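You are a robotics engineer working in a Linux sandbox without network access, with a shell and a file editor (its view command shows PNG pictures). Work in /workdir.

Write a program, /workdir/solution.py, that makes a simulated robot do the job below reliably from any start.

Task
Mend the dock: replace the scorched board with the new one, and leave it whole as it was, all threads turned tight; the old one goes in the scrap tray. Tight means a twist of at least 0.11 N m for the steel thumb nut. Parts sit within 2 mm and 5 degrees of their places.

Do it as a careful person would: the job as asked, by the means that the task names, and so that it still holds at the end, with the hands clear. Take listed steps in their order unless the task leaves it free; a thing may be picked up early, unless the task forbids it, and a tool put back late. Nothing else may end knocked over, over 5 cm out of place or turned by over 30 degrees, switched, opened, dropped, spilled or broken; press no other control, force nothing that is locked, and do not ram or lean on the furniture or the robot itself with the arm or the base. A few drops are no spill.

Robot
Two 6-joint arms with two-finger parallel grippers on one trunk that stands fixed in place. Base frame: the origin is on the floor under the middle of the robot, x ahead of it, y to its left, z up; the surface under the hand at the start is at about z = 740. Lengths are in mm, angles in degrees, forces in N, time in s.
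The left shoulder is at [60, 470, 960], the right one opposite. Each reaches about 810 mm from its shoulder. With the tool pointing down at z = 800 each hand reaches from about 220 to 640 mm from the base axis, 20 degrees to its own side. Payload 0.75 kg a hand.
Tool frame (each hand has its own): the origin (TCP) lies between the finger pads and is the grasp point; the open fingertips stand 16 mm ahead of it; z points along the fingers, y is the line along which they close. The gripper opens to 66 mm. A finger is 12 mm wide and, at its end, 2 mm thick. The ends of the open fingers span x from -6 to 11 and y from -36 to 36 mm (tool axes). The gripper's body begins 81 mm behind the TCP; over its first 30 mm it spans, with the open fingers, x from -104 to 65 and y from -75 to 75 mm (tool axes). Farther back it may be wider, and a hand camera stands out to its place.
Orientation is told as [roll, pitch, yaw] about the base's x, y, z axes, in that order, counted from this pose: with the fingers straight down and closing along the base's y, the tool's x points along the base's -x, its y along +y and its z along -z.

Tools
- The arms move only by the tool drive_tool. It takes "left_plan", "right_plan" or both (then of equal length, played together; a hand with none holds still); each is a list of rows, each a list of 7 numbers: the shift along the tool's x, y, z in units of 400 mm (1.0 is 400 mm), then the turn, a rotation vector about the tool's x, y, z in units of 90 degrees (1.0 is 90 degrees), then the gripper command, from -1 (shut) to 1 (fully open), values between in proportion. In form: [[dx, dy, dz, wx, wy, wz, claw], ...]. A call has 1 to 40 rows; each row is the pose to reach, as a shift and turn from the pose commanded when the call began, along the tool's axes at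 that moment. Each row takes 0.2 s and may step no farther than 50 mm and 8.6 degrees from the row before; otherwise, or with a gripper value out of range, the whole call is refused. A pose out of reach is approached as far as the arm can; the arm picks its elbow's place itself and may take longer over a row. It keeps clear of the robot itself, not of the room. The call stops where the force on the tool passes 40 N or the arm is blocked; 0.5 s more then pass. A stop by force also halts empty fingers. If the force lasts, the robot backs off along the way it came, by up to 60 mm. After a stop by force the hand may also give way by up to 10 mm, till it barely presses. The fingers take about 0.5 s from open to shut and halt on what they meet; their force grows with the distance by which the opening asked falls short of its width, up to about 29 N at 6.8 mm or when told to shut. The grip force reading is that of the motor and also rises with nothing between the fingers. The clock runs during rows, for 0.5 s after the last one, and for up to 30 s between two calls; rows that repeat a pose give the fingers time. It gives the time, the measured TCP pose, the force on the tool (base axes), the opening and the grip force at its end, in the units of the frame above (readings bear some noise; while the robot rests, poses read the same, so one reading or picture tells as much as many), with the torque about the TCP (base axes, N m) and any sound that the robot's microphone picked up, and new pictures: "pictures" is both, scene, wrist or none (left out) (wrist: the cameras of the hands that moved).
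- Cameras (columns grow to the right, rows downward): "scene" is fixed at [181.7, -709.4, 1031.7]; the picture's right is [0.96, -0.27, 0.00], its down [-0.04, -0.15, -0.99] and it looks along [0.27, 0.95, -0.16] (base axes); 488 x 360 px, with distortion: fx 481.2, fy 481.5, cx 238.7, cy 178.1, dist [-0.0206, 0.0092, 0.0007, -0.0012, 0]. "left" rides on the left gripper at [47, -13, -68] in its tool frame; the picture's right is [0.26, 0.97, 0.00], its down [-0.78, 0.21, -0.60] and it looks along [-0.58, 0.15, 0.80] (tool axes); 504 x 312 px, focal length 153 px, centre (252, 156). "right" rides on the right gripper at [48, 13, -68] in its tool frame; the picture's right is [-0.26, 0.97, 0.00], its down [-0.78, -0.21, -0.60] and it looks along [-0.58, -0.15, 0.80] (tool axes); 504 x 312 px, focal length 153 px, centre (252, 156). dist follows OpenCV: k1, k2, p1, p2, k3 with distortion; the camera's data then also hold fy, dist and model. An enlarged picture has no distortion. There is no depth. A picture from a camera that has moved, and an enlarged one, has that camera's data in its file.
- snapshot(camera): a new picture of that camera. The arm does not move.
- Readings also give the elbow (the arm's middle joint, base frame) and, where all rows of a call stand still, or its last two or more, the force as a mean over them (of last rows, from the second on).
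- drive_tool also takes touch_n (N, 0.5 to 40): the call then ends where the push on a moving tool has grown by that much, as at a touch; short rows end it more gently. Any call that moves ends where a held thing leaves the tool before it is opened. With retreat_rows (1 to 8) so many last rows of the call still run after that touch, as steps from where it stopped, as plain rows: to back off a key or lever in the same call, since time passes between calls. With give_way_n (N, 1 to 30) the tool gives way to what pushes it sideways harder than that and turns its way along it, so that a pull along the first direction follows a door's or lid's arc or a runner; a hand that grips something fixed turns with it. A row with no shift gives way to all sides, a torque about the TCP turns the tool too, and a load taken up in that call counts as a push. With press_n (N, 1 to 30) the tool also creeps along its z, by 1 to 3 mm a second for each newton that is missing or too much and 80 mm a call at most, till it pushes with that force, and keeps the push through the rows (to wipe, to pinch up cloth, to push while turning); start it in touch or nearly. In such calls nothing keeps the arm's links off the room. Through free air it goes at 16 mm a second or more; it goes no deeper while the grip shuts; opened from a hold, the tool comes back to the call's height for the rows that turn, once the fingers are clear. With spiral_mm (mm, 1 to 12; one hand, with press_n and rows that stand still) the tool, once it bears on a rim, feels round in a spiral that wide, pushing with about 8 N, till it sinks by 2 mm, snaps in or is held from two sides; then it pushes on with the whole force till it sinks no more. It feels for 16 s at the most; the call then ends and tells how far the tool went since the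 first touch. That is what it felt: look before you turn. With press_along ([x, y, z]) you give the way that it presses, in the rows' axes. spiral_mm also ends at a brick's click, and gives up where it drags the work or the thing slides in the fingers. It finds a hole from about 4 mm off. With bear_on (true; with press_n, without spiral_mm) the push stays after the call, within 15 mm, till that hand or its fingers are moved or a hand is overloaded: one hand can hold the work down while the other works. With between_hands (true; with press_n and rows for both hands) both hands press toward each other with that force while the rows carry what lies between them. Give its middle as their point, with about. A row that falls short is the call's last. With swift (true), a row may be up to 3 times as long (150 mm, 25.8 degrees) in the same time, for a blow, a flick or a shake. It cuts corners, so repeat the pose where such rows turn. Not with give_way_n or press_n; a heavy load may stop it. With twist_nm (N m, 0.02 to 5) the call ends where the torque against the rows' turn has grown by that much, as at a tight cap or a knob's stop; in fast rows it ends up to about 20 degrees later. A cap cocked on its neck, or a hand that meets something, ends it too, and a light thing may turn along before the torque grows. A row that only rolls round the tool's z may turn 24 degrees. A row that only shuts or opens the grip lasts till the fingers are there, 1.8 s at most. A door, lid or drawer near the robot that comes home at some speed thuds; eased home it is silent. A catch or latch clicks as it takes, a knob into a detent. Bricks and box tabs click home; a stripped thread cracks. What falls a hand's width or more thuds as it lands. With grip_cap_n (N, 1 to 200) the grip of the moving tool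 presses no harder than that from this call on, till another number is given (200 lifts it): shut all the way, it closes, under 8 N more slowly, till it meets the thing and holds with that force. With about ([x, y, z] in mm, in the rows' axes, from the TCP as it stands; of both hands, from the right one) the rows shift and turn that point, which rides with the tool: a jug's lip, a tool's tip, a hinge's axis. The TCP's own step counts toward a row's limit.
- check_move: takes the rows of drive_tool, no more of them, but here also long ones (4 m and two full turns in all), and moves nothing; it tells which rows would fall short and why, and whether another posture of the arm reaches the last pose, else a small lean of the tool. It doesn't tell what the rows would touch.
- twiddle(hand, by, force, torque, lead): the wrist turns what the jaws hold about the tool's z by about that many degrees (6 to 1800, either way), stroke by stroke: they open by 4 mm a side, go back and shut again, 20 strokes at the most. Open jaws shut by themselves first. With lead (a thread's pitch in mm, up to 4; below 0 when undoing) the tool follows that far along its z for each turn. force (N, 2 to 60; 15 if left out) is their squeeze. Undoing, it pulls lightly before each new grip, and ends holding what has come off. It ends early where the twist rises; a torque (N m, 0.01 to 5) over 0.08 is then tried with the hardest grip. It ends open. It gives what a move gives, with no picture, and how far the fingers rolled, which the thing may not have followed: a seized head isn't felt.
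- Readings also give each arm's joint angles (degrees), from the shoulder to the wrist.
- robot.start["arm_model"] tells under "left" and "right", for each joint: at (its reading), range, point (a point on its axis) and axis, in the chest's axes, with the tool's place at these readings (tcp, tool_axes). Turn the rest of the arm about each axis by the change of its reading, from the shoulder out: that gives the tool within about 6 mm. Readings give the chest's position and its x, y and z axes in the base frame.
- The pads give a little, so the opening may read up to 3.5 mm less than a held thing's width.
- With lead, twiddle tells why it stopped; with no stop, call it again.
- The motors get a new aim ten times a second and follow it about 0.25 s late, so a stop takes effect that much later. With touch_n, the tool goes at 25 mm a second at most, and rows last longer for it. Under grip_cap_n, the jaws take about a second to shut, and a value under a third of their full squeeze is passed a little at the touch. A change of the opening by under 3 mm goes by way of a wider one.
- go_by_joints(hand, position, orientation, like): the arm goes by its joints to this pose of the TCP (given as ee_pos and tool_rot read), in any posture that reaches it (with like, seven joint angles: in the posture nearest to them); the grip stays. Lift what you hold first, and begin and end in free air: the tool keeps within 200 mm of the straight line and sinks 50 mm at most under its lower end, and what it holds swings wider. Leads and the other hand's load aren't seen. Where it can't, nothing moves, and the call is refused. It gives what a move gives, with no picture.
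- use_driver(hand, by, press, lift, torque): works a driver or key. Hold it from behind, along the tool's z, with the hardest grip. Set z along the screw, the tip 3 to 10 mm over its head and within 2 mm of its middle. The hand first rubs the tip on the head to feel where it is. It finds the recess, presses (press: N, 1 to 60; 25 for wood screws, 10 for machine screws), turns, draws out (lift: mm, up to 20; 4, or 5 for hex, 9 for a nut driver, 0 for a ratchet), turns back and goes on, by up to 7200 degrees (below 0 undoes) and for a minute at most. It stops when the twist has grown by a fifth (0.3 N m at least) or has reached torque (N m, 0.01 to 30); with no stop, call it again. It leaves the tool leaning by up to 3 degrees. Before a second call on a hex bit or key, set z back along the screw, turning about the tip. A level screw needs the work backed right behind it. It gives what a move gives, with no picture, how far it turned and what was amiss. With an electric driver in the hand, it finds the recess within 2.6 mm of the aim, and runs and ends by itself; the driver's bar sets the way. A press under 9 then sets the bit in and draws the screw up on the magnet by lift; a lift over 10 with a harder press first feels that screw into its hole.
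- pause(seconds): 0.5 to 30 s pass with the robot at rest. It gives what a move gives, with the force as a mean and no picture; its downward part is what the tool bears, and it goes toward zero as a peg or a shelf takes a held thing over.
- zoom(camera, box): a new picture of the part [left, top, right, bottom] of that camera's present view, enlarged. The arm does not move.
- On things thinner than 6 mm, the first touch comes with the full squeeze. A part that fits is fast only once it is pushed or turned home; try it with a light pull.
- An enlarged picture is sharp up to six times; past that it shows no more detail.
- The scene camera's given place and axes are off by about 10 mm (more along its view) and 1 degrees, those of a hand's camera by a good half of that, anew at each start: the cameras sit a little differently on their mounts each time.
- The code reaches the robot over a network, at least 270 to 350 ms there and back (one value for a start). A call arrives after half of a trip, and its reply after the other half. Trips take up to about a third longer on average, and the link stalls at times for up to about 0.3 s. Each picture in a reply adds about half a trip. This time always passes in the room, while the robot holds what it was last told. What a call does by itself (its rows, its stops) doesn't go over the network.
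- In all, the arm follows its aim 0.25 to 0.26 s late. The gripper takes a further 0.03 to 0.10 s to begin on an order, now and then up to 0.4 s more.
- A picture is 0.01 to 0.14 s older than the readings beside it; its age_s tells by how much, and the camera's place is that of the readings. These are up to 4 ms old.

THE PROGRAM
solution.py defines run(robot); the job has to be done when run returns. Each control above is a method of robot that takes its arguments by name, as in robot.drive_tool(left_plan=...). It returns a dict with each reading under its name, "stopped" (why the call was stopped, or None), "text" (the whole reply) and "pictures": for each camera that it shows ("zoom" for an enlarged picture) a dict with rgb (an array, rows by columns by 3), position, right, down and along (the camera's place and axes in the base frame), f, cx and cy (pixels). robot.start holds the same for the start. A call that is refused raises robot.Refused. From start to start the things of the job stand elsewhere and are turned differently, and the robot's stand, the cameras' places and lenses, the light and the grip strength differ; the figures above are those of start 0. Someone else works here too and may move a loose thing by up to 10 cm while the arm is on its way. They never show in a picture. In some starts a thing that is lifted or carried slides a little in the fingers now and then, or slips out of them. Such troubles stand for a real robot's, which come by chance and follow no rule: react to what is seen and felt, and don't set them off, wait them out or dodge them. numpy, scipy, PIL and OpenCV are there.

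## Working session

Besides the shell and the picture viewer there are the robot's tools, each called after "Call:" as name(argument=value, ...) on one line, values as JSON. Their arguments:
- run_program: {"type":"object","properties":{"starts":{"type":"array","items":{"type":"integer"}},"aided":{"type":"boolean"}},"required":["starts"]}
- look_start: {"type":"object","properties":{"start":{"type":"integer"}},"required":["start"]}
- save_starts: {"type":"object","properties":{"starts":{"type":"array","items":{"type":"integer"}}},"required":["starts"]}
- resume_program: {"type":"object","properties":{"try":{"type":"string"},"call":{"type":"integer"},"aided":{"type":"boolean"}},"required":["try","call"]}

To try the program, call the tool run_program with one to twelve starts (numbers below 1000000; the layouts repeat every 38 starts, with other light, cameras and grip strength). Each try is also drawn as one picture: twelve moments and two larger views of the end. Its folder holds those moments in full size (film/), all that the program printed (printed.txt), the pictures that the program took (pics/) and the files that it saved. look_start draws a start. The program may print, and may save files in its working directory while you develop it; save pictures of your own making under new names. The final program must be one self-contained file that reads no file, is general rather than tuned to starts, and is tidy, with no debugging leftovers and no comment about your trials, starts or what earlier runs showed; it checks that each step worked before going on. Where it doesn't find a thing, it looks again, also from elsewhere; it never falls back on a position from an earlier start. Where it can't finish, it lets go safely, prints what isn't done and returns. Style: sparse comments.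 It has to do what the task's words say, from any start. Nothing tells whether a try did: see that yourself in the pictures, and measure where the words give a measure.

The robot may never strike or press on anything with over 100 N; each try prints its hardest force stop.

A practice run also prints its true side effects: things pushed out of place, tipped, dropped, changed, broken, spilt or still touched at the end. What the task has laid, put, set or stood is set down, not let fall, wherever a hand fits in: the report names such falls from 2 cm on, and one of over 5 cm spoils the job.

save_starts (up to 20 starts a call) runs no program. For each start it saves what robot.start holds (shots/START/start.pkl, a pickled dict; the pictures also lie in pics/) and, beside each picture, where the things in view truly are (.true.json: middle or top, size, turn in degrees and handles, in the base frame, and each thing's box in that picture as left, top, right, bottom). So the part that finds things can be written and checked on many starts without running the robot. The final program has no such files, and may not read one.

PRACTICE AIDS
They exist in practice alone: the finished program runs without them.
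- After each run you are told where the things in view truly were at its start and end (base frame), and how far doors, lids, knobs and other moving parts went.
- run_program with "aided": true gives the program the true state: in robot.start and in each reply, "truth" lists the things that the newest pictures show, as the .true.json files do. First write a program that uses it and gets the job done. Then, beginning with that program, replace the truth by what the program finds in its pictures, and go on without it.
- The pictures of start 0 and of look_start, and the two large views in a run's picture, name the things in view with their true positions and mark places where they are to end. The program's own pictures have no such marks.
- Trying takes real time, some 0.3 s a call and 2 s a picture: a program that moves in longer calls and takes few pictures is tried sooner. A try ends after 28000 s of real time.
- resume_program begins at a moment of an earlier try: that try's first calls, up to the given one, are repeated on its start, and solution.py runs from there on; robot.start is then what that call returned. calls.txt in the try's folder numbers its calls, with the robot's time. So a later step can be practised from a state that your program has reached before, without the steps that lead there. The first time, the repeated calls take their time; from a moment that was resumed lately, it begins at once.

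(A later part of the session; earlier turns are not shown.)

View /workdir/tmp/a.png

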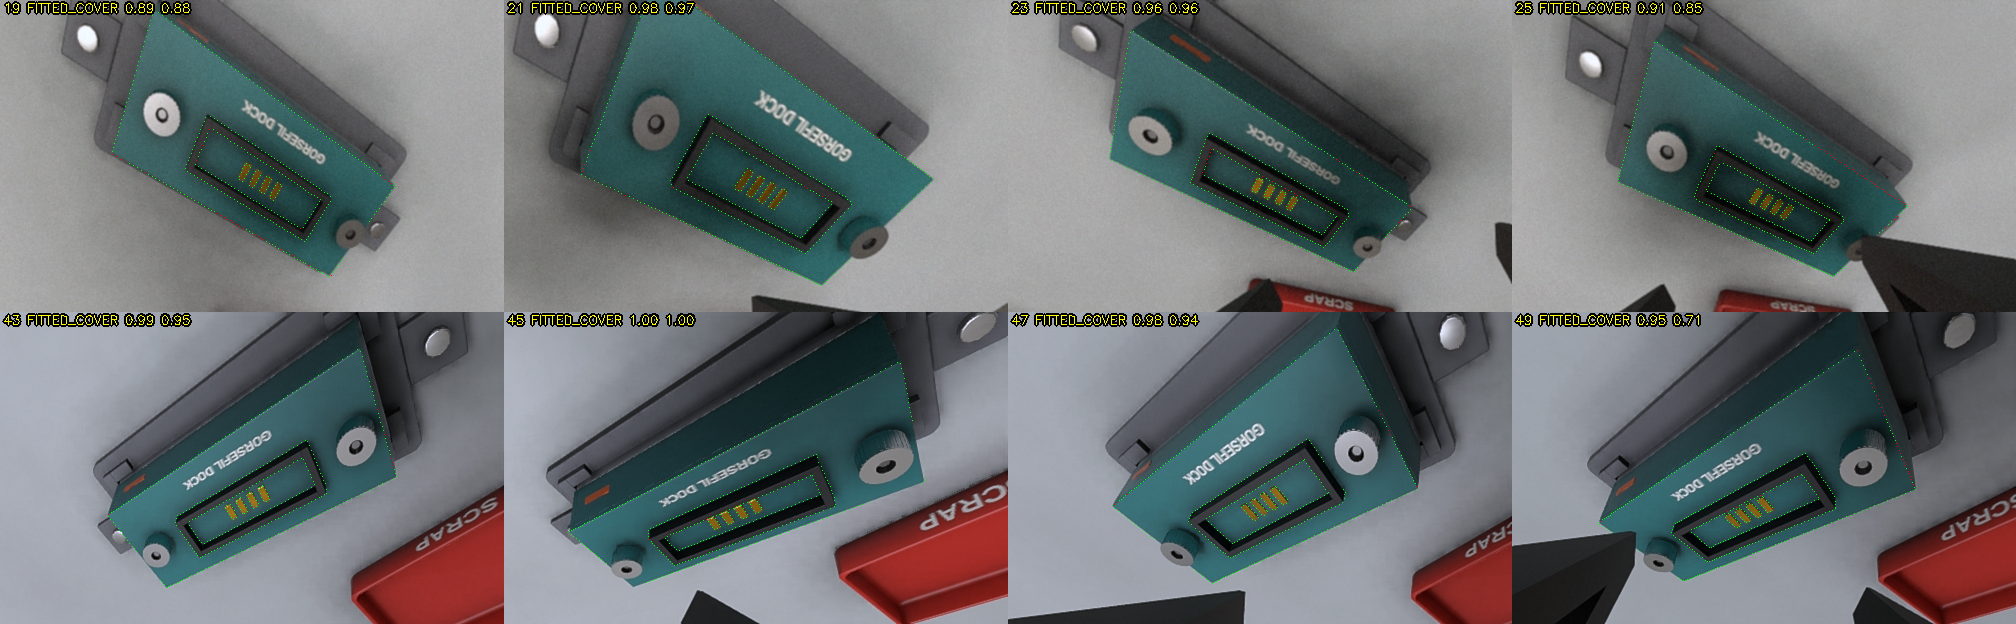

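```bash
cd /workdir; ls; ls dev tmp; wc -l dev/*.py; cat dev/build.py dev/geo.py dev/shape.py
```

```text
dev
pics
runs
shots
solution.py
start0
tmp
dev:
arm.py
arm_old.py
build.py
dbg.py
devlib.py
e1.py
e10.py
e11.py
e12.py
e13.py
e14.py
e15.py
e16.py
e2.py
e3.py
e4.py
e5.py
e6.py
e7.py
e8.py
e9.py
geo.py
kin0.py
lib0.py
models.py
models0.py
scene.py
shape.py
t1.py
t2.py
t3.py
t4.py
t5.py
vis.py

tmp:
a.png
arm_v2.py
b.png
b1.py
click.py
devlib_v2.py
edit1.py
f.py
fits1.pkl
fits2.pkl
k1.py
k2.py
k3.py
k4.py
k5.py
m1.py
m2.py
m3.py
mont.py
mounts.pkl
plot.py
r1.py
r2.py
s.py
set7.pkl
tab.py
v1.py
v2.py
vis_old.py
   285 dev/arm.py
   139 dev/arm_old.py
    15 dev/build.py
    80 dev/dbg.py
    50 dev/devlib.py
    41 dev/e1.py
    41 dev/e10.py
    58 dev/e11.py
    56 dev/e12.py
    20 dev/e13.py
    25 dev/e14.py
    22 dev/e15.py
     6 dev/e16.py
    60 dev/e2.py
    24 dev/e3.py
    22 dev/e4.py
    81 dev/e5.py
    83 dev/e6.py
    24 dev/e7.py
    31 dev/e8.py
    21 dev/e9.py
    74 dev/geo.py
    24 dev/kin0.py
    53 dev/lib0.py
    69 dev/models.py
    34 dev/models0.py
   223 dev/scene.py
    81 dev/shape.py
    18 dev/t1.py
     8 dev/t2.py
    12 dev/t3.py
    21 dev/t4.py
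     7 dev/t5.py
   243 dev/vis.py
  2051 total
import sys,re,base64
final='--final' in sys.argv
state=[a[8:] for a in sys.argv if a.startswith('--state=')]
mods=[a for a in sys.argv[1:] if not a.startswith('--')]
out=''
for m in ['geo','shape','vis','models','arm','scene']+mods:
    t=''
    for l in open(f'/workdir/dev/{m}.py'):
        if '#DEV' in l and (final or re.match(r'from \w+ import \*',l)): continue
        t+=l
    out+=t.strip('\n')+'\n\n\n'
if state: out+='STATE=%r\n'%base64.b64encode(open(state[0],'rb').read())
elif not final: out+='STATE=None\n'
compile(out,'solution.py','exec')
open('/workdir/solution.py','w').write(out.rstrip('\n')+'\n')
import cv2
import numpy as np
from scipy.ndimage import gaussian_filter1d
from scipy.spatial.transform import Rotation

# ---------------------------------------------------------------- poses (4 x 4, mm and degrees)

X, Y, Z = np.eye(3)
DOWN = np.diag([-1.0, 1.0, -1.0])


def rot(vector):
    return Rotation.from_rotvec(np.asarray(vector, float), degrees=True).as_matrix()


def rotvec(R):
    return Rotation.from_matrix(R[:3, :3]).as_rotvec(degrees=True)


def pose(p=(0, 0, 0), R=None):
    T = np.eye(4)
    T[:3, 3] = p
    if R is not None:
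        T[:3, :3] = R[:3, :3]
    return T


def inv(T):
    return pose(-T[:3, :3].T @ T[:3, 3], T[:3, :3].T)


def apply(T, points):
    return np.asarray(points, float) @ T[:3, :3].T + T[:3, 3]


def shifted(T, d):
    return pose(T[:3, 3] + d, T)


def turned(T, vector, about):
    R = rot(vector)
    return pose(about - R @ about, R) @ T


def yaw_of(T):
    return np.degrees(np.arctan2(T[1, 0] - T[0, 1], T[0, 0] + T[1, 1]))


def tilt_of(T):
    return np.degrees(np.arccos(np.clip(T[2, 2], -1, 1)))


def flat(x, y, z, yaw=0.0):
    x, y, z, yaw = np.broadcast_arrays(x, y, z, np.radians(yaw))
    c, s, nil = np.cos(yaw), np.sin(yaw), 0 * yaw
    rows = [c, -s, nil, x, s, c, nil, y, nil, nil, nil + 1, z, nil, nil, nil, nil + 1]
    return np.stack(rows, axis=-1).reshape(*yaw.shape, 4, 4)


def norm(v):
    return np.linalg.norm(v, axis=-1)


def unit(v):
    return v / np.maximum(norm(v), 1e-9)[..., None]


def wrap(angle, period=360.0):
    return (angle + period / 2) % period - period / 2


def ramp(v, low, high):
    return np.clip((v - low) / (high - low), 0, 1)

from geo import *  #DEV
# ---------------------------------------------------------------- shapes made of convex solids

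TEAL, GREEN, YELLOW, RED, BLUE, BLACK, STEEL, GREY, TABLE, HIDDEN = range(10)
HUES = {TEAL: (184, 22), GREEN: (135, 26), YELLOW: (45, 18), RED: (0, 16), BLUE: (225, 24)}


def ring(x0, x1, y0, y1, z, cut=0.0):
    if not cut:
        return np.array([(x0, y0, z), (x1, y0, z), (x1, y1, z), (x0, y1, z)], float)
    return np.array([(x0 + cut, y0, z), (x1 - cut, y0, z), (x1, y0 + cut, z), (x1, y1 - cut, z),
                     (x1 - cut, y1, z), (x0 + cut, y1, z), (x0, y1 - cut, z), (x0, y0 + cut, z)], float)


def circle(x, y, r, z, n=20):
    a = np.arange(n) * 2 * np.pi / n
    r = r * (1 + (np.pi / n) ** 2 / 3)
    return np.c_[x + r * np.cos(a), y + r * np.sin(a), np.full(n, float(z))]


def box(colour, x, y, length, width, z0, z1, cut=0.0, edges="outline"):
    span = (x - length / 2, x + length / 2, y - width / 2, y + width / 2)
    return colour, ring(*span, z0, cut), ring(*span, z1, cut), edges


def cylinder(colour, x, y, r, z0, z1, r_top=None, edges="outline", n=20):
    return colour, circle(x, y, r, z0, n), circle(x, y, r_top or r, z1, n), edges


class Shape:
    """Solids (colour, lower ring, upper ring, edges); edges is outline, rim, both, all or none."""

    def __init__(self, solids):
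        planes, self.first, ends, faces, owner, kind = [], [], [], [], [], []
        for k, (_, low, high, edges) in enumerate(solids):
            n, f = len(low), len(planes)
            middle = (low.mean(0) + high.mean(0)) / 2
            after = np.roll(np.arange(n), -1)
            normals = np.vstack([np.cross(low, low[after]).sum(0), np.cross(high, high[after]).sum(0),
                                 np.cross(high[after] - low, high - low[after])])
            points = np.vstack([low.mean(0), high.mean(0), (low + high + low[after] + high[after]) / 4])
            normals = unit(normals) * np.sign(((points - middle) * normals).sum(1))[:, None]
            planes += list(np.c_[normals, (normals * points).sum(1)])
            self.first.append(f)
            outline = edges in ("outline", "both", "all")
            for i, j in enumerate(after):
                ends += [(low[i], low[j]), (high[i], high[j]), (low[j], high[j])]
                faces += [(f, f + 2 + i), (f + 1, f + 2 + i), (f + 2 + i, f + 2 + j)]
                kind += [(outline, edges == "all"), (outline, edges in ("rim", "both", "all")), (outline, edges == "all")]
                owner += [k] * 3
        self.planes, self.ends, self.faces = np.array(planes), np.array(ends), np.array(faces)
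        self.owner, self.kind = np.array(owner), np.array(kind)
        self.colours = np.array([s[0] for s in solids])
        self.tops = np.array([s[2].mean(0) for s in solids])
        self.hulls = [np.vstack(s[1:3]) for s in solids]
        self.points = self.ends[self.kind.any(1)].reshape(-1, 3) if self.kind.any() else self.hulls[0]
        self.middle = (self.points.min(0) + self.points.max(0)) / 2

    def cast(self, eye, rays):
        """Distance and number of the first solid that each ray meets."""
        slope = (rays @ self.planes[:, :3].T).astype(np.float32)
        slope[slope == 0] = 1e-9
        t = (self.planes[:, 3] - self.planes[:, :3] @ eye).astype(np.float32) / slope
        enter = np.maximum.reduceat(np.where(slope < 0, t, 0), self.first, axis=1)
        leave = np.minimum.reduceat(np.where(slope > 0, t, np.inf), self.first, axis=1)
        enter[enter >= leave] = np.inf
        return enter.min(1), enter.argmin(1)

    def contour(self, eye, spacing):
        """Edge number and place along it for points on the edges that show from eye."""
        front = (self.planes[:, :3] @ eye > self.planes[:, 3])[self.faces]
        shown = np.flatnonzero(self.kind[:, 0] & (front[:, 0] != front[:, 1]) | self.kind[:, 1] & front[:, 0])
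        size = norm(unit(self.ends[shown, 0] - eye) - unit(self.ends[shown, 1] - eye)) + 1e-9
        total = np.cumsum(size)
        at = np.arange(spacing / 2, total[-1] if len(total) else 0, spacing)
        k = np.searchsorted(total, at)
        return shown[k], 1 - (total[k] - at) / size[k]

    def at(self, edge, t):
        return self.ends[edge, 0] + (self.ends[edge, 1] - self.ends[edge, 0]) * t[:, None]
```

```bash
cd /workdir; cat dev/vis.py dev/models.py
```

```text
from shape import *  #DEV
# ---------------------------------------------------------------- pictures and fitting shapes to them


def camera_pose(picture):
    axes = np.c_[picture["right"], picture["down"], picture["along"]]
    return pose(picture["position"], Rotation.from_matrix(axes).as_matrix())


def white_of(rgb):
    pixels = cv2.blur(rgb, (5, 5))[::4, ::4].reshape(-1, 3).astype(float)
    top, low = pixels.max(1), pixels.min(1)
    plain = (top - low < 0.3 * top) & (top < 250)
    if plain.sum() < 50:
        return np.full(3, 170.0)
    return np.median(pixels[plain & (top >= np.percentile(top[plain], 75))], axis=0)


class View:
    """A picture; cam is the camera's pose in the frame that the bodies are given in."""

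    def __init__(self, picture, cam, tint=None):
        self.cam, self.f = cam, picture["f"]
        self.centre = np.array([picture["cx"], picture["cy"]]) - 0.5
        self.size = np.array(picture["rgb"].shape[1::-1])
        white = white_of(picture["rgb"])
        self.tint = white / white.mean() if tint is None else tint
        self.rgb = (picture["rgb"] / self.tint).astype(np.float32)
        self.level = max(white.mean(), 60.0)
        smooth = cv2.GaussianBlur(self.rgb, (0, 0), 0.7)
        hue, saturation, value = cv2.split(cv2.cvtColor(smooth, cv2.COLOR_RGB2HSV))
        vivid = ramp(saturation * value / (value + 12), 0.09, 0.3)
        self.colour = [(vivid * ramp(np.abs(wrap(hue - h)), 1.4 * w, 0.7 * w)).astype(np.float32)
                       for h, w in HUES.values()]
        self.light = np.log(smooth.mean(2) + 8)

    def project(self, points):
        c = (np.asarray(points, float) - self.cam[:3, 3]) @ self.cam[:3, :3]
        return self.centre + self.f * c[..., :2] / np.maximum(c[..., 2:], 1.0)

    def rays(self, pixels):
        d = (np.asarray(pixels, float) - self.centre) / self.f
        return unit(np.concatenate([d, np.ones_like(d[..., :1])], axis=-1)) @ self.cam[:3, :3].T

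    def on_plane(self, pixels, z):
        rays = self.rays(pixels)
        return self.cam[:3, 3] + rays * (z - self.cam[2, 3]) / np.minimum(rays[..., 2:], -0.05)

    def inside(self, pixels, margin=0):
        return ((pixels >= margin) & (pixels <= self.size - 1 - margin)).all(-1)

    def cast(self, bodies, pixels):
        """Distance, colour, body and solid that the models show at these pixels."""
        rays = self.rays(pixels)
        depth, colour = np.full(len(rays), np.inf), np.full(len(rays), TABLE)
        body, solid = np.full(len(rays), -1), np.full(len(rays), -1)
        for b, (shape, T) in enumerate(bodies):
            d, k = shape.cast(apply(inv(T), self.cam[:3, 3]), rays @ T[:3, :3])
            near = d < depth
            depth[near], colour[near], body[near], solid[near] = d[near], shape.colours[k[near]], b, k[near]
        return depth, colour, body, solid

    def patches(self, colour, z):
        """Middle, length, width and direction of each patch of a colour, taken to lie at this height."""
        mask = cv2.morphologyEx((self.colour[colour] > 0.4).astype(np.uint8), cv2.MORPH_CLOSE, np.ones((5, 5)))
        for outline in cv2.findContours(mask, cv2.RETR_EXTERNAL, cv2.CHAIN_APPROX_NONE)[0]:
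            if cv2.contourArea(outline) > 40:
                middle, size, yaw = cv2.minAreaRect(self.on_plane(outline[:, 0], z)[:, :2].astype(np.float32))
                yield np.array(middle), max(size), min(size), yaw + 90 * (size[1] > size[0])

    def plain_areas(self):
        """A number for each connected area that is light and has neither colour nor edges; 0 elsewhere."""
        light = cv2.GaussianBlur(self.light, (0, 0), 1.0)
        plain = (np.hypot(*np.gradient(light)) < 0.025) & (np.max(self.colour, axis=0) < 0.4)
        plain &= light > np.log(0.3 * self.level + 8)
        return cv2.connectedComponents(cv2.erode(plain.astype(np.uint8), np.ones((3, 3))), connectivity=4)[1]


def sample(image, pixels):
    pixels = pixels.astype(np.float32)
    return cv2.remap(image, pixels[..., 0], pixels[..., 1], cv2.INTER_LINEAR, borderMode=cv2.BORDER_REPLICATE)


class Edges:
    """The visible edge points of a body in a view, with the colours to expect on their two sides."""

    def __init__(self, view, shape, T, others, spacing=4.0):
        self.view = view
        eye = apply(inv(T), view.cam[:3, 3])
        edge, t = shape.contour(eye, spacing / view.f)
        pixel = view.project(apply(T, shape.at(edge, t)))
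        keep = view.inside(pixel, 4)
        edge, t, pixel = edge[keep], t[keep], pixel[keep]
        points = shape.at(edge, t)
        along = unit(view.project(apply(T, shape.at(edge, t + 0.01))) - pixel)
        normal = np.c_[-along[:, 1], along[:, 0]]
        n = len(edge)
        offsets = np.array([-2.5, -0.7, 0.7, 2.5])[:, None, None] * normal
        found = view.cast([(shape, T)] + others, (pixel + offsets).reshape(-1, 2))
        depth, colour, body, solid = (a.reshape(4, n) for a in found)
        own = (body == 0) & (solid == shape.owner[edge])
        covered = ~own & (depth < norm(points - eye) - 1.5 - 3 * norm(points - eye) / view.f)
        same = (colour[1] == colour[2]) & ~(own[1] & own[2]) & (colour[1] != STEEL)
        keep = (own[1] | own[2]) & ~covered[1:3].any(0) & ~(covered & (body > 0)).any(0)
        keep &= ~same & (colour != HIDDEN).all(0)
        self.edge, self.t, self.points = edge[keep], t[keep], points[keep]
        self.pixel, self.normal = pixel[keep], normal[keep]
        self.sides = np.where(colour[1] == colour[2], colour[::3], colour[1:3])[:, keep]
        top = view.project(apply(T, shape.tops[shape.owner[self.edge]]))
        self.inward = np.sign(((top - self.pixel) * self.normal).sum(1))

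    def strength(self, reach):
        """How well each place across each edge point suits it, and the picture's gradient there."""
        view = self.view
        steps = np.arange(-reach - 2, reach + 3)
        line = self.pixel[:, None] + self.normal[:, None] * steps[None, :, None]
        along = (self.normal[:, ::-1] * (1.3, -1.3))[:, None]

        def read(image, rows=slice(None)):
            return sum(sample(image, line[rows] + k * along[rows]) for k in (-1, 0, 1)) / 3

        rgb = read(view.rgb)
        gradient = norm(gaussian_filter1d(rgb, 0.8, axis=1, order=1))[:, 2:-2]
        contrast = gradient / (rgb.mean(2)[:, 2:-2] + 30)
        a, b = self.sides
        match = np.zeros_like(gradient)
        for c, image in enumerate(view.colour):
            rows = np.flatnonzero((a == c) != (b == c))
            if len(rows):
                m = read(image, rows)
                step = (m[:, :-4] - m[:, 4:]) * np.where(a[rows] == c, 1, -1)[:, None]
                match[rows] = np.maximum(match[rows], ramp(step, 0.05, 0.6))
        light = read(view.light)
        step = light[:, 4:] - light[:, :-4]
        plain = (a >= BLACK) & (b >= BLACK)
        either = plain & ((a == STEEL) | (b == STEEL))
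        match[plain] = ramp(step * np.sign(b - a)[:, None], 0.03, 0.35)[plain]
        match[a == b] = ramp(step * self.inward[:, None], 0.02, 0.25)[a == b]
        match = np.maximum(match, ramp(np.abs(step), 0.02, 0.25) * np.where(either, 1.0, 0.3)[:, None])
        return (match * contrast / (contrast + 0.04)).astype(np.float32), gradient

    def search(self, reach):
        """The offset of the best place across each edge point, and its quality."""
        score, g = self.strength(reach + 1)
        left, mid, right = g[:, :-2], g[:, 1:-1], g[:, 2:]
        steps = np.arange(-reach, reach + 1)
        score = score[:, 1:-1] * (mid >= left) * (mid > right)
        k = (score * (1 - 0.4 * (steps / reach) ** 2)).argmax(1)
        rows = np.arange(len(k))
        left, mid, right = left[rows, k], mid[rows, k], right[rows, k]
        fine = np.clip(0.5 * (right - left) / np.maximum(2 * mid - left - right, 1e-6), -0.5, 0.5)
        return steps[k] + fine, score[rows, k]

    def across(self, T, pixels):
        return ((self.view.project(apply(T, self.points)) - pixels) * self.normal).sum(1)


class Fit:
    """A pose; score is the share of edge points found, support that share in the worst held direction."""

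    def __init__(self, T, score=0.0, support=0.0):
        self.T, self.score, self.support = T, score, support
        self.matches = ()  #DEV

    @property
    def merit(self):
        return (2 * self.score + self.support) / 3


class Fitter:
    """Lays the edges of a body on those of some views; doubt is in mm and degrees along the body's axes."""

    def __init__(self, views, shapes, T, others, doubt, pivot=None):
        self.views, self.shapes, self.prior, self.others = views, shapes, T, list(others)
        self.doubt = np.asarray(doubt, float)
        self.pivot = shapes[0].middle if pivot is None else np.asarray(pivot, float)

    def moved(self, T, d):
        return T @ pose(d[:3]) @ turned(np.eye(4), d[3:], self.pivot)

    def edges(self, T, spacing):
        found = [Edges(view, shape, T, self.others, spacing) for view, shape in zip(self.views, self.shapes)]
        return [e for e in found if len(e.pixel) >= 10]

    def slopes(self, T, edges):
        return np.stack([np.concatenate([e.across(self.moved(T, d * 0.01), e.pixel) for e in edges]) / 0.01
                         for d in np.eye(6)], axis=1)

    def guesses(self, T, doubt):
        """Distinct poses within the doubt that suit the pictures, best first."""
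        edges = self.edges(T, 5.0)
        if not edges:
            return []
        J = (self.slopes(T, edges) * doubt).astype(np.float32)
        reach = int(np.clip(1.3 * np.percentile(norm(J), 80), 5, 110))
        strength = np.vstack([e.strength(reach)[0] for e in edges])
        rng = np.random.default_rng(0)
        swarm, step = rng.uniform(-1, 1, (30, 80, 6)), 0.3
        for width in np.geomspace(max(1.0, reach / 7), 1.0, 6):
            table = gaussian_filter1d(cv2.dilate(strength, np.ones((1, 2 * int(width) + 1))), width, axis=1)
            column = np.clip(np.rint(J @ swarm.reshape(-1, 6).T.astype(np.float32)).astype(int) + reach, 0, 2 * reach)
            total = np.take_along_axis(table, column, axis=1).mean(0).reshape(len(swarm), -1)
            total *= 1 - 0.02 * (swarm ** 2).sum(2)
            best = swarm[np.arange(len(swarm)), total.argmax(1)][np.argsort(-total.max(1))]
            swarm = best[:, None] + step * rng.normal(size=(len(best), 40, 6)) * np.linspace(0, 1, 40)[:, None] ** 0.3
            step *= 0.65
        kept = []
        for d in best:
            if all(np.percentile(np.abs(J @ (d - other)), 85) > 4 for other in kept):
                kept.append(d)
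        return [self.moved(T, d * doubt) for d in kept]

    def refine(self, T, reaches, spread):
        pull = 1.0 / np.asarray(spread, float) ** 2
        for reach in reaches:
            edges = self.edges(T, 5.0 if reach > 2 else 3.0)
            if not edges:
                return Fit(T)
            offsets, qualities = zip(*(e.search(reach) for e in edges))
            targets = [e.pixel + e.normal * offset[:, None] for e, offset in zip(edges, offsets)]
            quality, r, J = np.concatenate(qualities), -np.concatenate(offsets), self.slopes(T, edges)
            for width in (1.3, 0.9, 0.7, 0.6):
                weight = quality * np.clip(1 - (r / (width * reach)) ** 2, 0, 1) ** 2 / reach ** 2
                away = inv(self.prior) @ T
                away = np.r_[apply(away, self.pivot) - self.pivot, rotvec(away)]
                normal = J.T @ (J * weight[:, None]) + np.diag(pull)
                T = self.moved(T, -np.linalg.solve(normal, J.T @ (weight * r) + pull * away))
                r = np.concatenate([e.across(T, target) for e, target in zip(edges, targets)])
        good = (np.abs(r) < 1.3) & (quality > 0.15)
        held, whole = J[good, :2].T @ J[good, :2], J[:, :2].T @ J[:, :2] + 1e-3 * np.eye(2)
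        found = Fit(T, good.mean(), np.linalg.eigvals(np.linalg.solve(whole, held)).real.min())
        found.matches = list(zip(edges, targets, qualities))  #DEV
        return found

    def best(self, spread=None):
        best = Fit(self.prior)
        for T in self.guesses(self.prior, self.doubt)[:4]:
            for T in self.guesses(T, self.doubt / 3)[:1]:
                found = self.refine(T, (6, 4, 3, 2), self.doubt if spread is None else spread)
                best = max(best, found, key=lambda f: f.merit)
            if best.merit > 0.88:
                break
        return best
from vis import *  #DEV
# ---------------------------------------------------------------- the parts, measured in their own frames

TIP, PAD_X = 16.0, 3.8
STUDS, STUD_TOP, PIN_TOP = (50.0, -55.0), 36.3, 12.7
DOCK_HEIGHT, COVER_TOP, BOARD_SEAT, TRAY_FLOOR = 12.0, 27.0, 5.0, 4.0
NUT_HEIGHT, THREAD, PITCH = 11.0, 4.8, 0.8


def fingers(gap):
    def section(z, side, extra=0.0):
        h = TIP - z
        r = ring(PAD_X - 4.97 - 0.3606 * h, PAD_X + 4.97 + 0.1185 * h,
                 gap / 2 - 0.1 + 0.1 * h, gap / 2 + 1.61 + 0.4503 * h + extra, z)
        r[2:, 0] += (0.074 * h, -0.074 * h)
        return r * (1, side, 1)

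    solids = []
    for side in (-1, 1):
        knuckle = ring(-26, 27, gap / 2 + 4, gap / 2 + 42, -40) * (1, side, 1)
        solids += [(BLACK, section(-22, side), section(TIP, side), "outline"),
                   (HIDDEN, section(-40, side, 2), section(-22, side), "none"),
                   (HIDDEN, knuckle - 18 * Z, knuckle, "none")]
    return Shape(solids)


def nut_solids(x=0.0, z=0.0):
    top = z + NUT_HEIGHT
    return [cylinder(STEEL, x, 0, 7.5, z, top, edges="rim"), cylinder(STEEL, x, 0, 2.7, top, top + 0.02, edges="rim")]


def cover_solids():
    solids = [(TEAL, ring(-64.9, 64.9, -27.95, 27.95, 0.8), ring(-64.9, 64.9, -27.8, 27.8, COVER_TOP), "rim")]
    for k in (-1, 1):
        solids += [box(BLACK, -2.5, 4.05 + k * 10.5, 70, 3, 27, 32.9), box(BLACK, -2.5 + k * 33.5, 4.05, 3, 24, 27, 32.9)]
    return solids + [box(YELLOW, 6 * k - 11.5, 4.05, 2.6, 7.5, 27, 28.3) for k in range(4)]


def stud_solids(x):
    return [cylinder(STEEL, x, 0, 2.5, 24, STUD_TOP - 1), cylinder(STEEL, x, 0, 2.5, STUD_TOP - 1, STUD_TOP, 1.52, "both")]


def base_solids():
    solids = [box(TABLE, 0, 0, 129.8, 55.8, -7, 0, 1.2, "rim"), box(GREY, 0, 0, 154, 82, -12, -7, 2.5, "none")]
    for x in STUDS:
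        solids += [cylinder(STEEL, x, 0, 2.95, 0, 24)] + stud_solids(x)
    for x in (-35, 35):
        solids += [cylinder(STEEL, x, 15, 1.9, 5, 10), cylinder(STEEL, x, 15, 1.9, 10, PIN_TOP, 0.8)]
    return solids


def board_solids(scorched):
    solids = [box(GREEN, 0, 0, 82, 42, 0, 1.6, 0.8), box(BLACK, 0, 0, 21.9, 13.8, 1.6, 14.8)]
    for x in (-35, 35):
        solids += [cylinder(YELLOW, x, 15, 3.67, 1.6, 1.62, edges="rim"), cylinder(STEEL, x, 15, 2.35, 1.6, 1.64, edges="rim")]
    for y in (0, -12):
        solids += [cylinder(BLUE, -24, y, 4.5, 1.6, 12.3, edges="none"), cylinder(STEEL, -24, y, 3.85, 12.3, 12.4, edges="rim")]
    if scorched:
        return solids + [box(BLACK, 0, 0, 12.6, 19.7, 1.6, 15.2), box(BLACK, 24, -1, 34, 26, 1.6, 1.61, 4, "none")]
    return solids + [box(YELLOW, 0, 0, 12.6, 19.7, 1.6, 15.2), box(BLACK, 25, -3, 9.9, 9.9, 1.6, 3.9)]


NUT = Shape(nut_solids())
STUD = Shape(stud_solids(0))
COVER = Shape(cover_solids() + [cylinder(BLACK, x, 0, 3.16, 27, 27.02, edges="rim") for x in STUDS])
FITTED_COVER = Shape(cover_solids() + [cylinder(HIDDEN, x, 0, 9, 27, 44, edges="none") for x in STUDS])
BASE = Shape(base_solids())
NEW_BOARD, OLD_BOARD = Shape(board_solids(False)), Shape(board_solids(True))
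TRAY = Shape([(RED, ring(-59.5, 59.5, -39.5, 39.5, 1, 4), ring(-62.5, 62.5, -42.6, 42.6, 18, 4), "outline")])
```

```bash
cd /workdir; cat dev/arm.py
```

```text
from models import *  #DEV
# ---------------------------------------------------------------- one arm and its camera

LOG = []  #DEV
LINK, WRIST, REACH = 302.9, 200.0, 586.0


class Failure(Exception):
    """A step did not work."""


class Chain:
    """The six joints of an arm, in the frame of its readings."""

    def __init__(self, start, name):
        model, used = start["arm_model"][name], [0, 1, 3, 4, 5, 6]
        self.home = np.array(model["at"])[used]
        self.points = np.array(model["point"])[used] + start["chest position"]
        self.axes = unit(np.array(model["axis"])[used])
        self.tool = pose(np.add(model["tcp"], start["chest position"]),
                         Rotation.from_matrix(np.transpose(model["tool_axes"])).as_matrix())

    def links(self, q):
        T = [np.eye(4)]
        for R, point in zip(rot(self.axes * (q - self.home)[:, None]), self.points):
            T.append(T[-1] @ pose(point - R @ point, R))
        return T

    def forward(self, q):
        return self.links(q)[-1] @ self.tool

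    def jacobian(self, q, point):
        links = self.links(q)
        axes = np.array([L[:3, :3] @ a for L, a in zip(links, self.axes)])
        levers = point - np.array([apply(L, p) for L, p in zip(links, self.points)])
        return np.vstack([np.radians(np.cross(axes, levers)).T, axes.T])

    def solve(self, T, q):
        for _ in range(60):
            here = self.forward(q)
            miss = np.r_[T[:3, 3] - here[:3, 3], rotvec(T @ inv(here))]
            if np.abs(miss).max() < 1e-3 and q[2] > 15 and q[4] > 5:
                return np.r_[q[:5], np.clip(wrap(q[5]), -173, 173)]
            step = np.linalg.lstsq(self.jacobian(q, here[:3, 3]), miss, rcond=None)[0]
            q = q + step / max(1.0, np.abs(step).max() / 20)
        raise Failure("a pose is out of reach")


class Arm:
    """Poses are the readings, corrected by what the hand's camera has seen of level things."""

    def __init__(self, robot, name):
        self.robot, self.name, self.reply = robot, name, robot.start
        self.side = 1 if name == "left" else -1
        self.chain = Chain(robot.start, name)
        self.shoulder = self.chain.points[1]
        self.frame, self.skew = np.eye(4), np.eye(3)
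        self.goal, self.opening = self.reading, 66.0
        self.command, self.wanted, self.way, self.lag = self.joints, self.joints, np.zeros(6), np.zeros(6)
        self.adrift, self.at_dock = True, None
        picture = robot.start["pictures"][name]
        self.mount = inv(self.reading) @ camera_pose(picture)
        self.lens, self.tint = View(picture, self.mount), None
        self.load, self.held = None, None

    def get(self, key):
        return np.array(self.reply[f"{self.name}_{key}"], float)

    @property
    def reading(self):
        R = Rotation.from_euler("xyz", self.get("tool_rot"), degrees=True).as_matrix()
        return pose(self.get("ee_pos"), R @ DOWN)

    @property
    def joints(self):
        return self.chain.solve(self.reading, np.delete(self.get("joint angles"), 2))

    @property
    def T(self):
        return self.as_true(self.reading)

    @property
    def gap(self):
        return float(self.get("finger_gap"))

    def as_true(self, T):
        return pose(apply(self.frame, T[:3, 3]), self.skew @ T[:3, :3])

    def as_read(self, T):
        return pose(apply(inv(self.frame), T[:3, 3]), self.skew.T @ T[:3, :3])

    def adopt(self, frame, skew):
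        goal = self.as_read(self.goal)
        self.frame, self.skew = frame, skew
        self.goal = self.as_true(goal)

    def correct(self, T):
        """Take T as the hand's true pose now."""
        self.adopt(shifted(self.frame, (T - self.T)[:3, 3]), T[:3, :3] @ self.reading[:3, :3].T)

    def bearing(self, T):
        away = T[..., :3, 3] - apply(self.frame, self.shoulder)
        return np.degrees(np.arctan2(away[..., 1], away[..., 0]))

    def strain(self, T, slack=0.0):
        """How awkward these poses are for the arm; infinite where it cannot take them."""
        closing, along = T[..., :3, 1] @ self.skew, T[..., :3, 2] @ self.skew
        wrist = apply(inv(self.frame), T[..., :3, 3]) - WRIST * along - self.shoulder
        reach, across = norm(wrist), unit(np.cross(Z, wrist))
        bend = np.sqrt(np.maximum(LINK ** 2 - reach ** 2 / 4, 0))[..., None]
        hinge = np.cross(unit(wrist / 2 + bend * np.cross(across, unit(wrist))), along)
        roll = np.degrees(np.arccos(np.clip((unit(hinge) * closing).sum(-1), -1, 1)))
        able = (reach < REACH + slack) & (reach > 200) & ((hinge * across).sum(-1) > 0.3) & (roll < 165 + slack)
        return np.where(able, ramp(reach, 520, REACH) ** 2 + reach / 1000 + roll / 400, np.inf)

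    def call(self, control, **arguments):
        try:
            self.reply = getattr(self.robot, control)(**arguments)
        except self.robot.Refused as refusal:
            self.start_afresh()
            raise Failure(f"a move of the {self.name} arm was refused ({refusal})")
        log_call(self, control, arguments)  #DEV

    def start_afresh(self):
        self.goal, self.wanted, self.way, self.lag = self.T, self.joints, np.zeros(6), np.zeros(6)
        self.command, self.adrift = self.wanted + self.lead(self.wanted), True

    def anchor(self):
        """Make the commanded pose known, by an absolute move to where the hand is."""
        self.start_afresh()
        T = self.chain.forward(self.command)
        angles = Rotation.from_matrix(T[:3, :3] @ DOWN).as_euler("xyz", degrees=True)
        self.call("go_by_joints", hand=self.name, position=T[:3, 3].tolist(), orientation=angles.tolist(),
                  like=np.insert(self.command, 2, 0).tolist())
        self.adrift = False

    def lead(self, q):
        """How far the joints' commands must run ahead to make up for weight and friction."""
        load = norm((apply(self.chain.forward(q), -WRIST * Z) - self.shoulder)[:2]) / 500
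        return self.lag + (0, -1.22 * load, 0, 0, -0.3, 0) + self.way * (0.12, 0.82 * load, 0, 0, 0, 0.3)

    def play(self, legs, **options):
        """Go through legs (joints, opening or None, rows at least); True if the twist asked for ended them."""
        path = []
        for end, opening, least in legs:
            self.opening = self.opening if opening is None else opening
            change = end - self.wanted
            n = int(np.ceil(max(least, np.abs(change[[0, 3, 4, 5]]).sum() / 23, np.abs(change[:5]).max() / 5)))
            for k in range(1, n + 1):
                self.way = np.clip(self.way + change / n / (0.4, 0.25, 1, 1, 1, 1), -1, 1)
                q = self.wanted + change * k / n
                path.append((q + self.lead(q), self.opening))
            self.wanted = end
        for k in range(0, len(path), 40):
            part, origin = path[k:k + 40], inv(self.chain.forward(self.command))
            steps = [(origin @ self.chain.forward(q), opening) for q, opening in part]
            rows = [[float(v) for v in (*d[:3, 3] / 400, *rotvec(d) / 90, np.clip(opening / 33 - 1, -1, 1))]
                    for d, opening in steps]
            self.command = part[-1][0]
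            self.call("drive_tool", **{f"{self.name}_plan": rows}, swift=True, **options)
            if self.reply["stopped"] or "out of reach" in self.reply["text"]:
                self.start_afresh()
                if "twist_nm" in options and "torque" in str(self.reply["stopped"]):
                    return True
                raise Failure(f"the {self.name} arm fell short ({self.reply['stopped']})")
        return False

    def follow(self, legs, opening=None):
        """Go through legs (pose, mm a row)."""
        q, here, plan = self.wanted, self.goal, []
        for T, step in legs:
            q = self.chain.solve(self.as_read(T), q)
            plan.append((q, opening, max(1.0, norm(T[:3, 3] - here[:3, 3]) / step)))
            here = T
        self.goal = here
        self.play(plan)

    def move(self, T, step=30.0, opening=None):
        self.follow([(T, step)], opening)

    def grip(self, opening, **options):
        self.play([(self.wanted, opening, 2)], **options)

    def roll(self, T, angle, opening, rate=23.0, **options):
        """Set the fingers, then turn the last joint alone till the hand is so far anticlockwise from T."""
        end = self.chain.solve(self.as_read(T), self.wanted)
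        end[5] = np.clip(end[5] + self.side * angle, -173, 173)
        start = np.r_[end[:5], self.wanted[5]]
        self.goal, self.way[1] = self.as_true(self.chain.forward(end)), 0.0
        return self.play([(start, opening, 1), (end, opening, max(1, abs(end - start)[5] / rate))], **options)

    def error(self, points=TIP * Z):
        return apply(self.goal, points) - apply(self.T, points)

    def trim(self, sideways=0.5, height=0.5):
        """Make up for part of the present error with the waist, the shoulder and the wrist."""
        used = [0, 1, 4, 5]
        J = self.chain.jacobian(self.wanted, apply(self.reading, TIP * Z))[np.ix_([0, 1, 2, 5], used)]
        miss = np.r_[self.error(), rotvec(self.goal @ inv(self.T))[2]] * (sideways, sideways, height, sideways)
        self.lag[used] = np.clip(self.lag[used] + np.linalg.solve(J, miss), -2.5, 2.5)

    def settle(self, within, points=TIP * Z, tries=10):
        """Nudge the hand sideways till these points of it are that near to their goal."""
        for _ in range(tries):
            if norm(self.error(points)[..., :2]).max() < within:
                return
            self.trim(min(0.5, 0.8 / norm(self.error()[:2])), 0.0)
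            self.way[1] = -0.1
            self.play([(self.wanted, None, 1)])
        if norm(self.error(points)[..., :2]).max() > within + 2:
            raise Failure(f"something holds the {self.name} hand off its place")

    def lower(self, T, heights):
        """Go down through these heights over T till something bears the hand; its height then."""
        free = self.error()[2]
        for height in heights:
            self.move(shifted(T, height * Z), 1.0)
            if self.get("contact_force")[2] > 5 and self.error()[2] < min(free, 0) - 1 or self.error()[2] < -3.5:
                break
        return (self.T - T)[2, 3]

    def ease(self):
        """Stop pressing down."""
        self.goal = shifted(self.goal, -self.error()[2] * Z)
        self.wanted, self.way[1] = self.chain.solve(self.as_read(self.goal), self.wanted), 0.0

    def bodies(self, T, opening=None):
        hand = [(fingers(opening or self.gap), T)]
        return hand + [(self.load.shape, T @ self.held)] if self.load else hand

    def vantage(self, points, near, opening=None):
        """The pose, level with the one given, from which the camera best sees these points."""
        steps = np.arange(-200, 201, 20)
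        shifts = np.array([(x, y, 0) for x in steps for y in steps], float)
        shifts = shifts[np.isfinite(self.strain(np.array([shifted(near, d) for d in shifts]), 8))]
        if not len(shifts):
            raise Failure(f"the {self.name} hand cannot get near enough to look")
        self.lens.cam = near @ self.mount
        pixels = self.lens.project(points - shifts[:, None]).reshape(-1, 2)
        shown = self.lens.inside(pixels, 4)
        shown[shown] = np.isinf(self.lens.cast(self.bodies(near, opening), pixels[shown])[0])
        return shifted(near, shifts[np.argmax(shown.reshape(len(shifts), -1).mean(1) - norm(shifts) / 400)])

    def shoot(self, points=None, margin=8.0):
        """A picture of these points, enlarged as far as they allow."""
        self.lens.cam = self.T @ self.mount
        size = self.lens.size.astype(float)
        low, high = np.zeros(2), size
        if points is not None:
            pixels = self.lens.project(points)
            low, high = np.clip(pixels.min(0) - margin, 0, size), np.clip(pixels.max(0) + margin, 0, size)
        half = size / 2 * np.clip(((high - low) / size).max(), 1 / 6, 1)
        middle = np.clip((low + high) / 2, half, size - half)
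        reply = self.robot.zoom(camera=self.name, box=[float(v) for v in (*(middle - half), *(middle + half))])
        log_zoom(self, reply)  #DEV
        return View(reply["pictures"]["zoom"], self.lens.cam, self.tint)

    def see(self, shape, T, doubt, others=(), view=None, spread=None):
        """Fit a body that should lie near T."""
        if view is None:
            scale = self.lens.f / norm(apply(T, shape.middle) - (self.T @ self.mount)[:3, 3])
            view = self.shoot(apply(T, shape.points), 3 + 1.3 * scale * doubt[0])
        hand = [(s, P) for s, P in self.bodies(self.T) if s is not shape or norm((P - T)[:3, 3]) > 1]
        found = Fitter([view], [shape], T, [*hand, *others], doubt).best(spread)
        note(self, shape, T, doubt, [*hand[1:], *others], spread, found)  #DEV
        return found

    def calibrate(self):
        """Find how the camera sits on the hand, from the outline of the fingers at two openings."""
        views, shapes = [], []
        for opening in (34, 62):
            self.grip(opening)
            views.append(self.shoot(apply(self.T, [(4, -38, 30), (4, 38, 30), (-5, 0, -15)]), 14))
            views[-1].cam = self.mount
            shapes.append(fingers(self.gap))
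        best = Fit(np.eye(4))
        for start in np.vstack([np.zeros(3), 6 * np.eye(3), -6 * np.eye(3)]):
            found = Fitter(views, shapes, pose(start), (), (7, 7, 7, 0.5, 0.5, 0.5), self.mount[:3, 3]).best()
            best = max(best, found, key=lambda f: f.merit)
            if best.merit > 0.85:
                break
        print("    mount", best.score, best.support, best.T[:3, 3], rotvec(best.T))  #DEV
        if best.merit > 0.6:
            self.mount, self.tint = inv(best.T) @ self.mount, views[-1].tint
        return best.merit > 0.85
```

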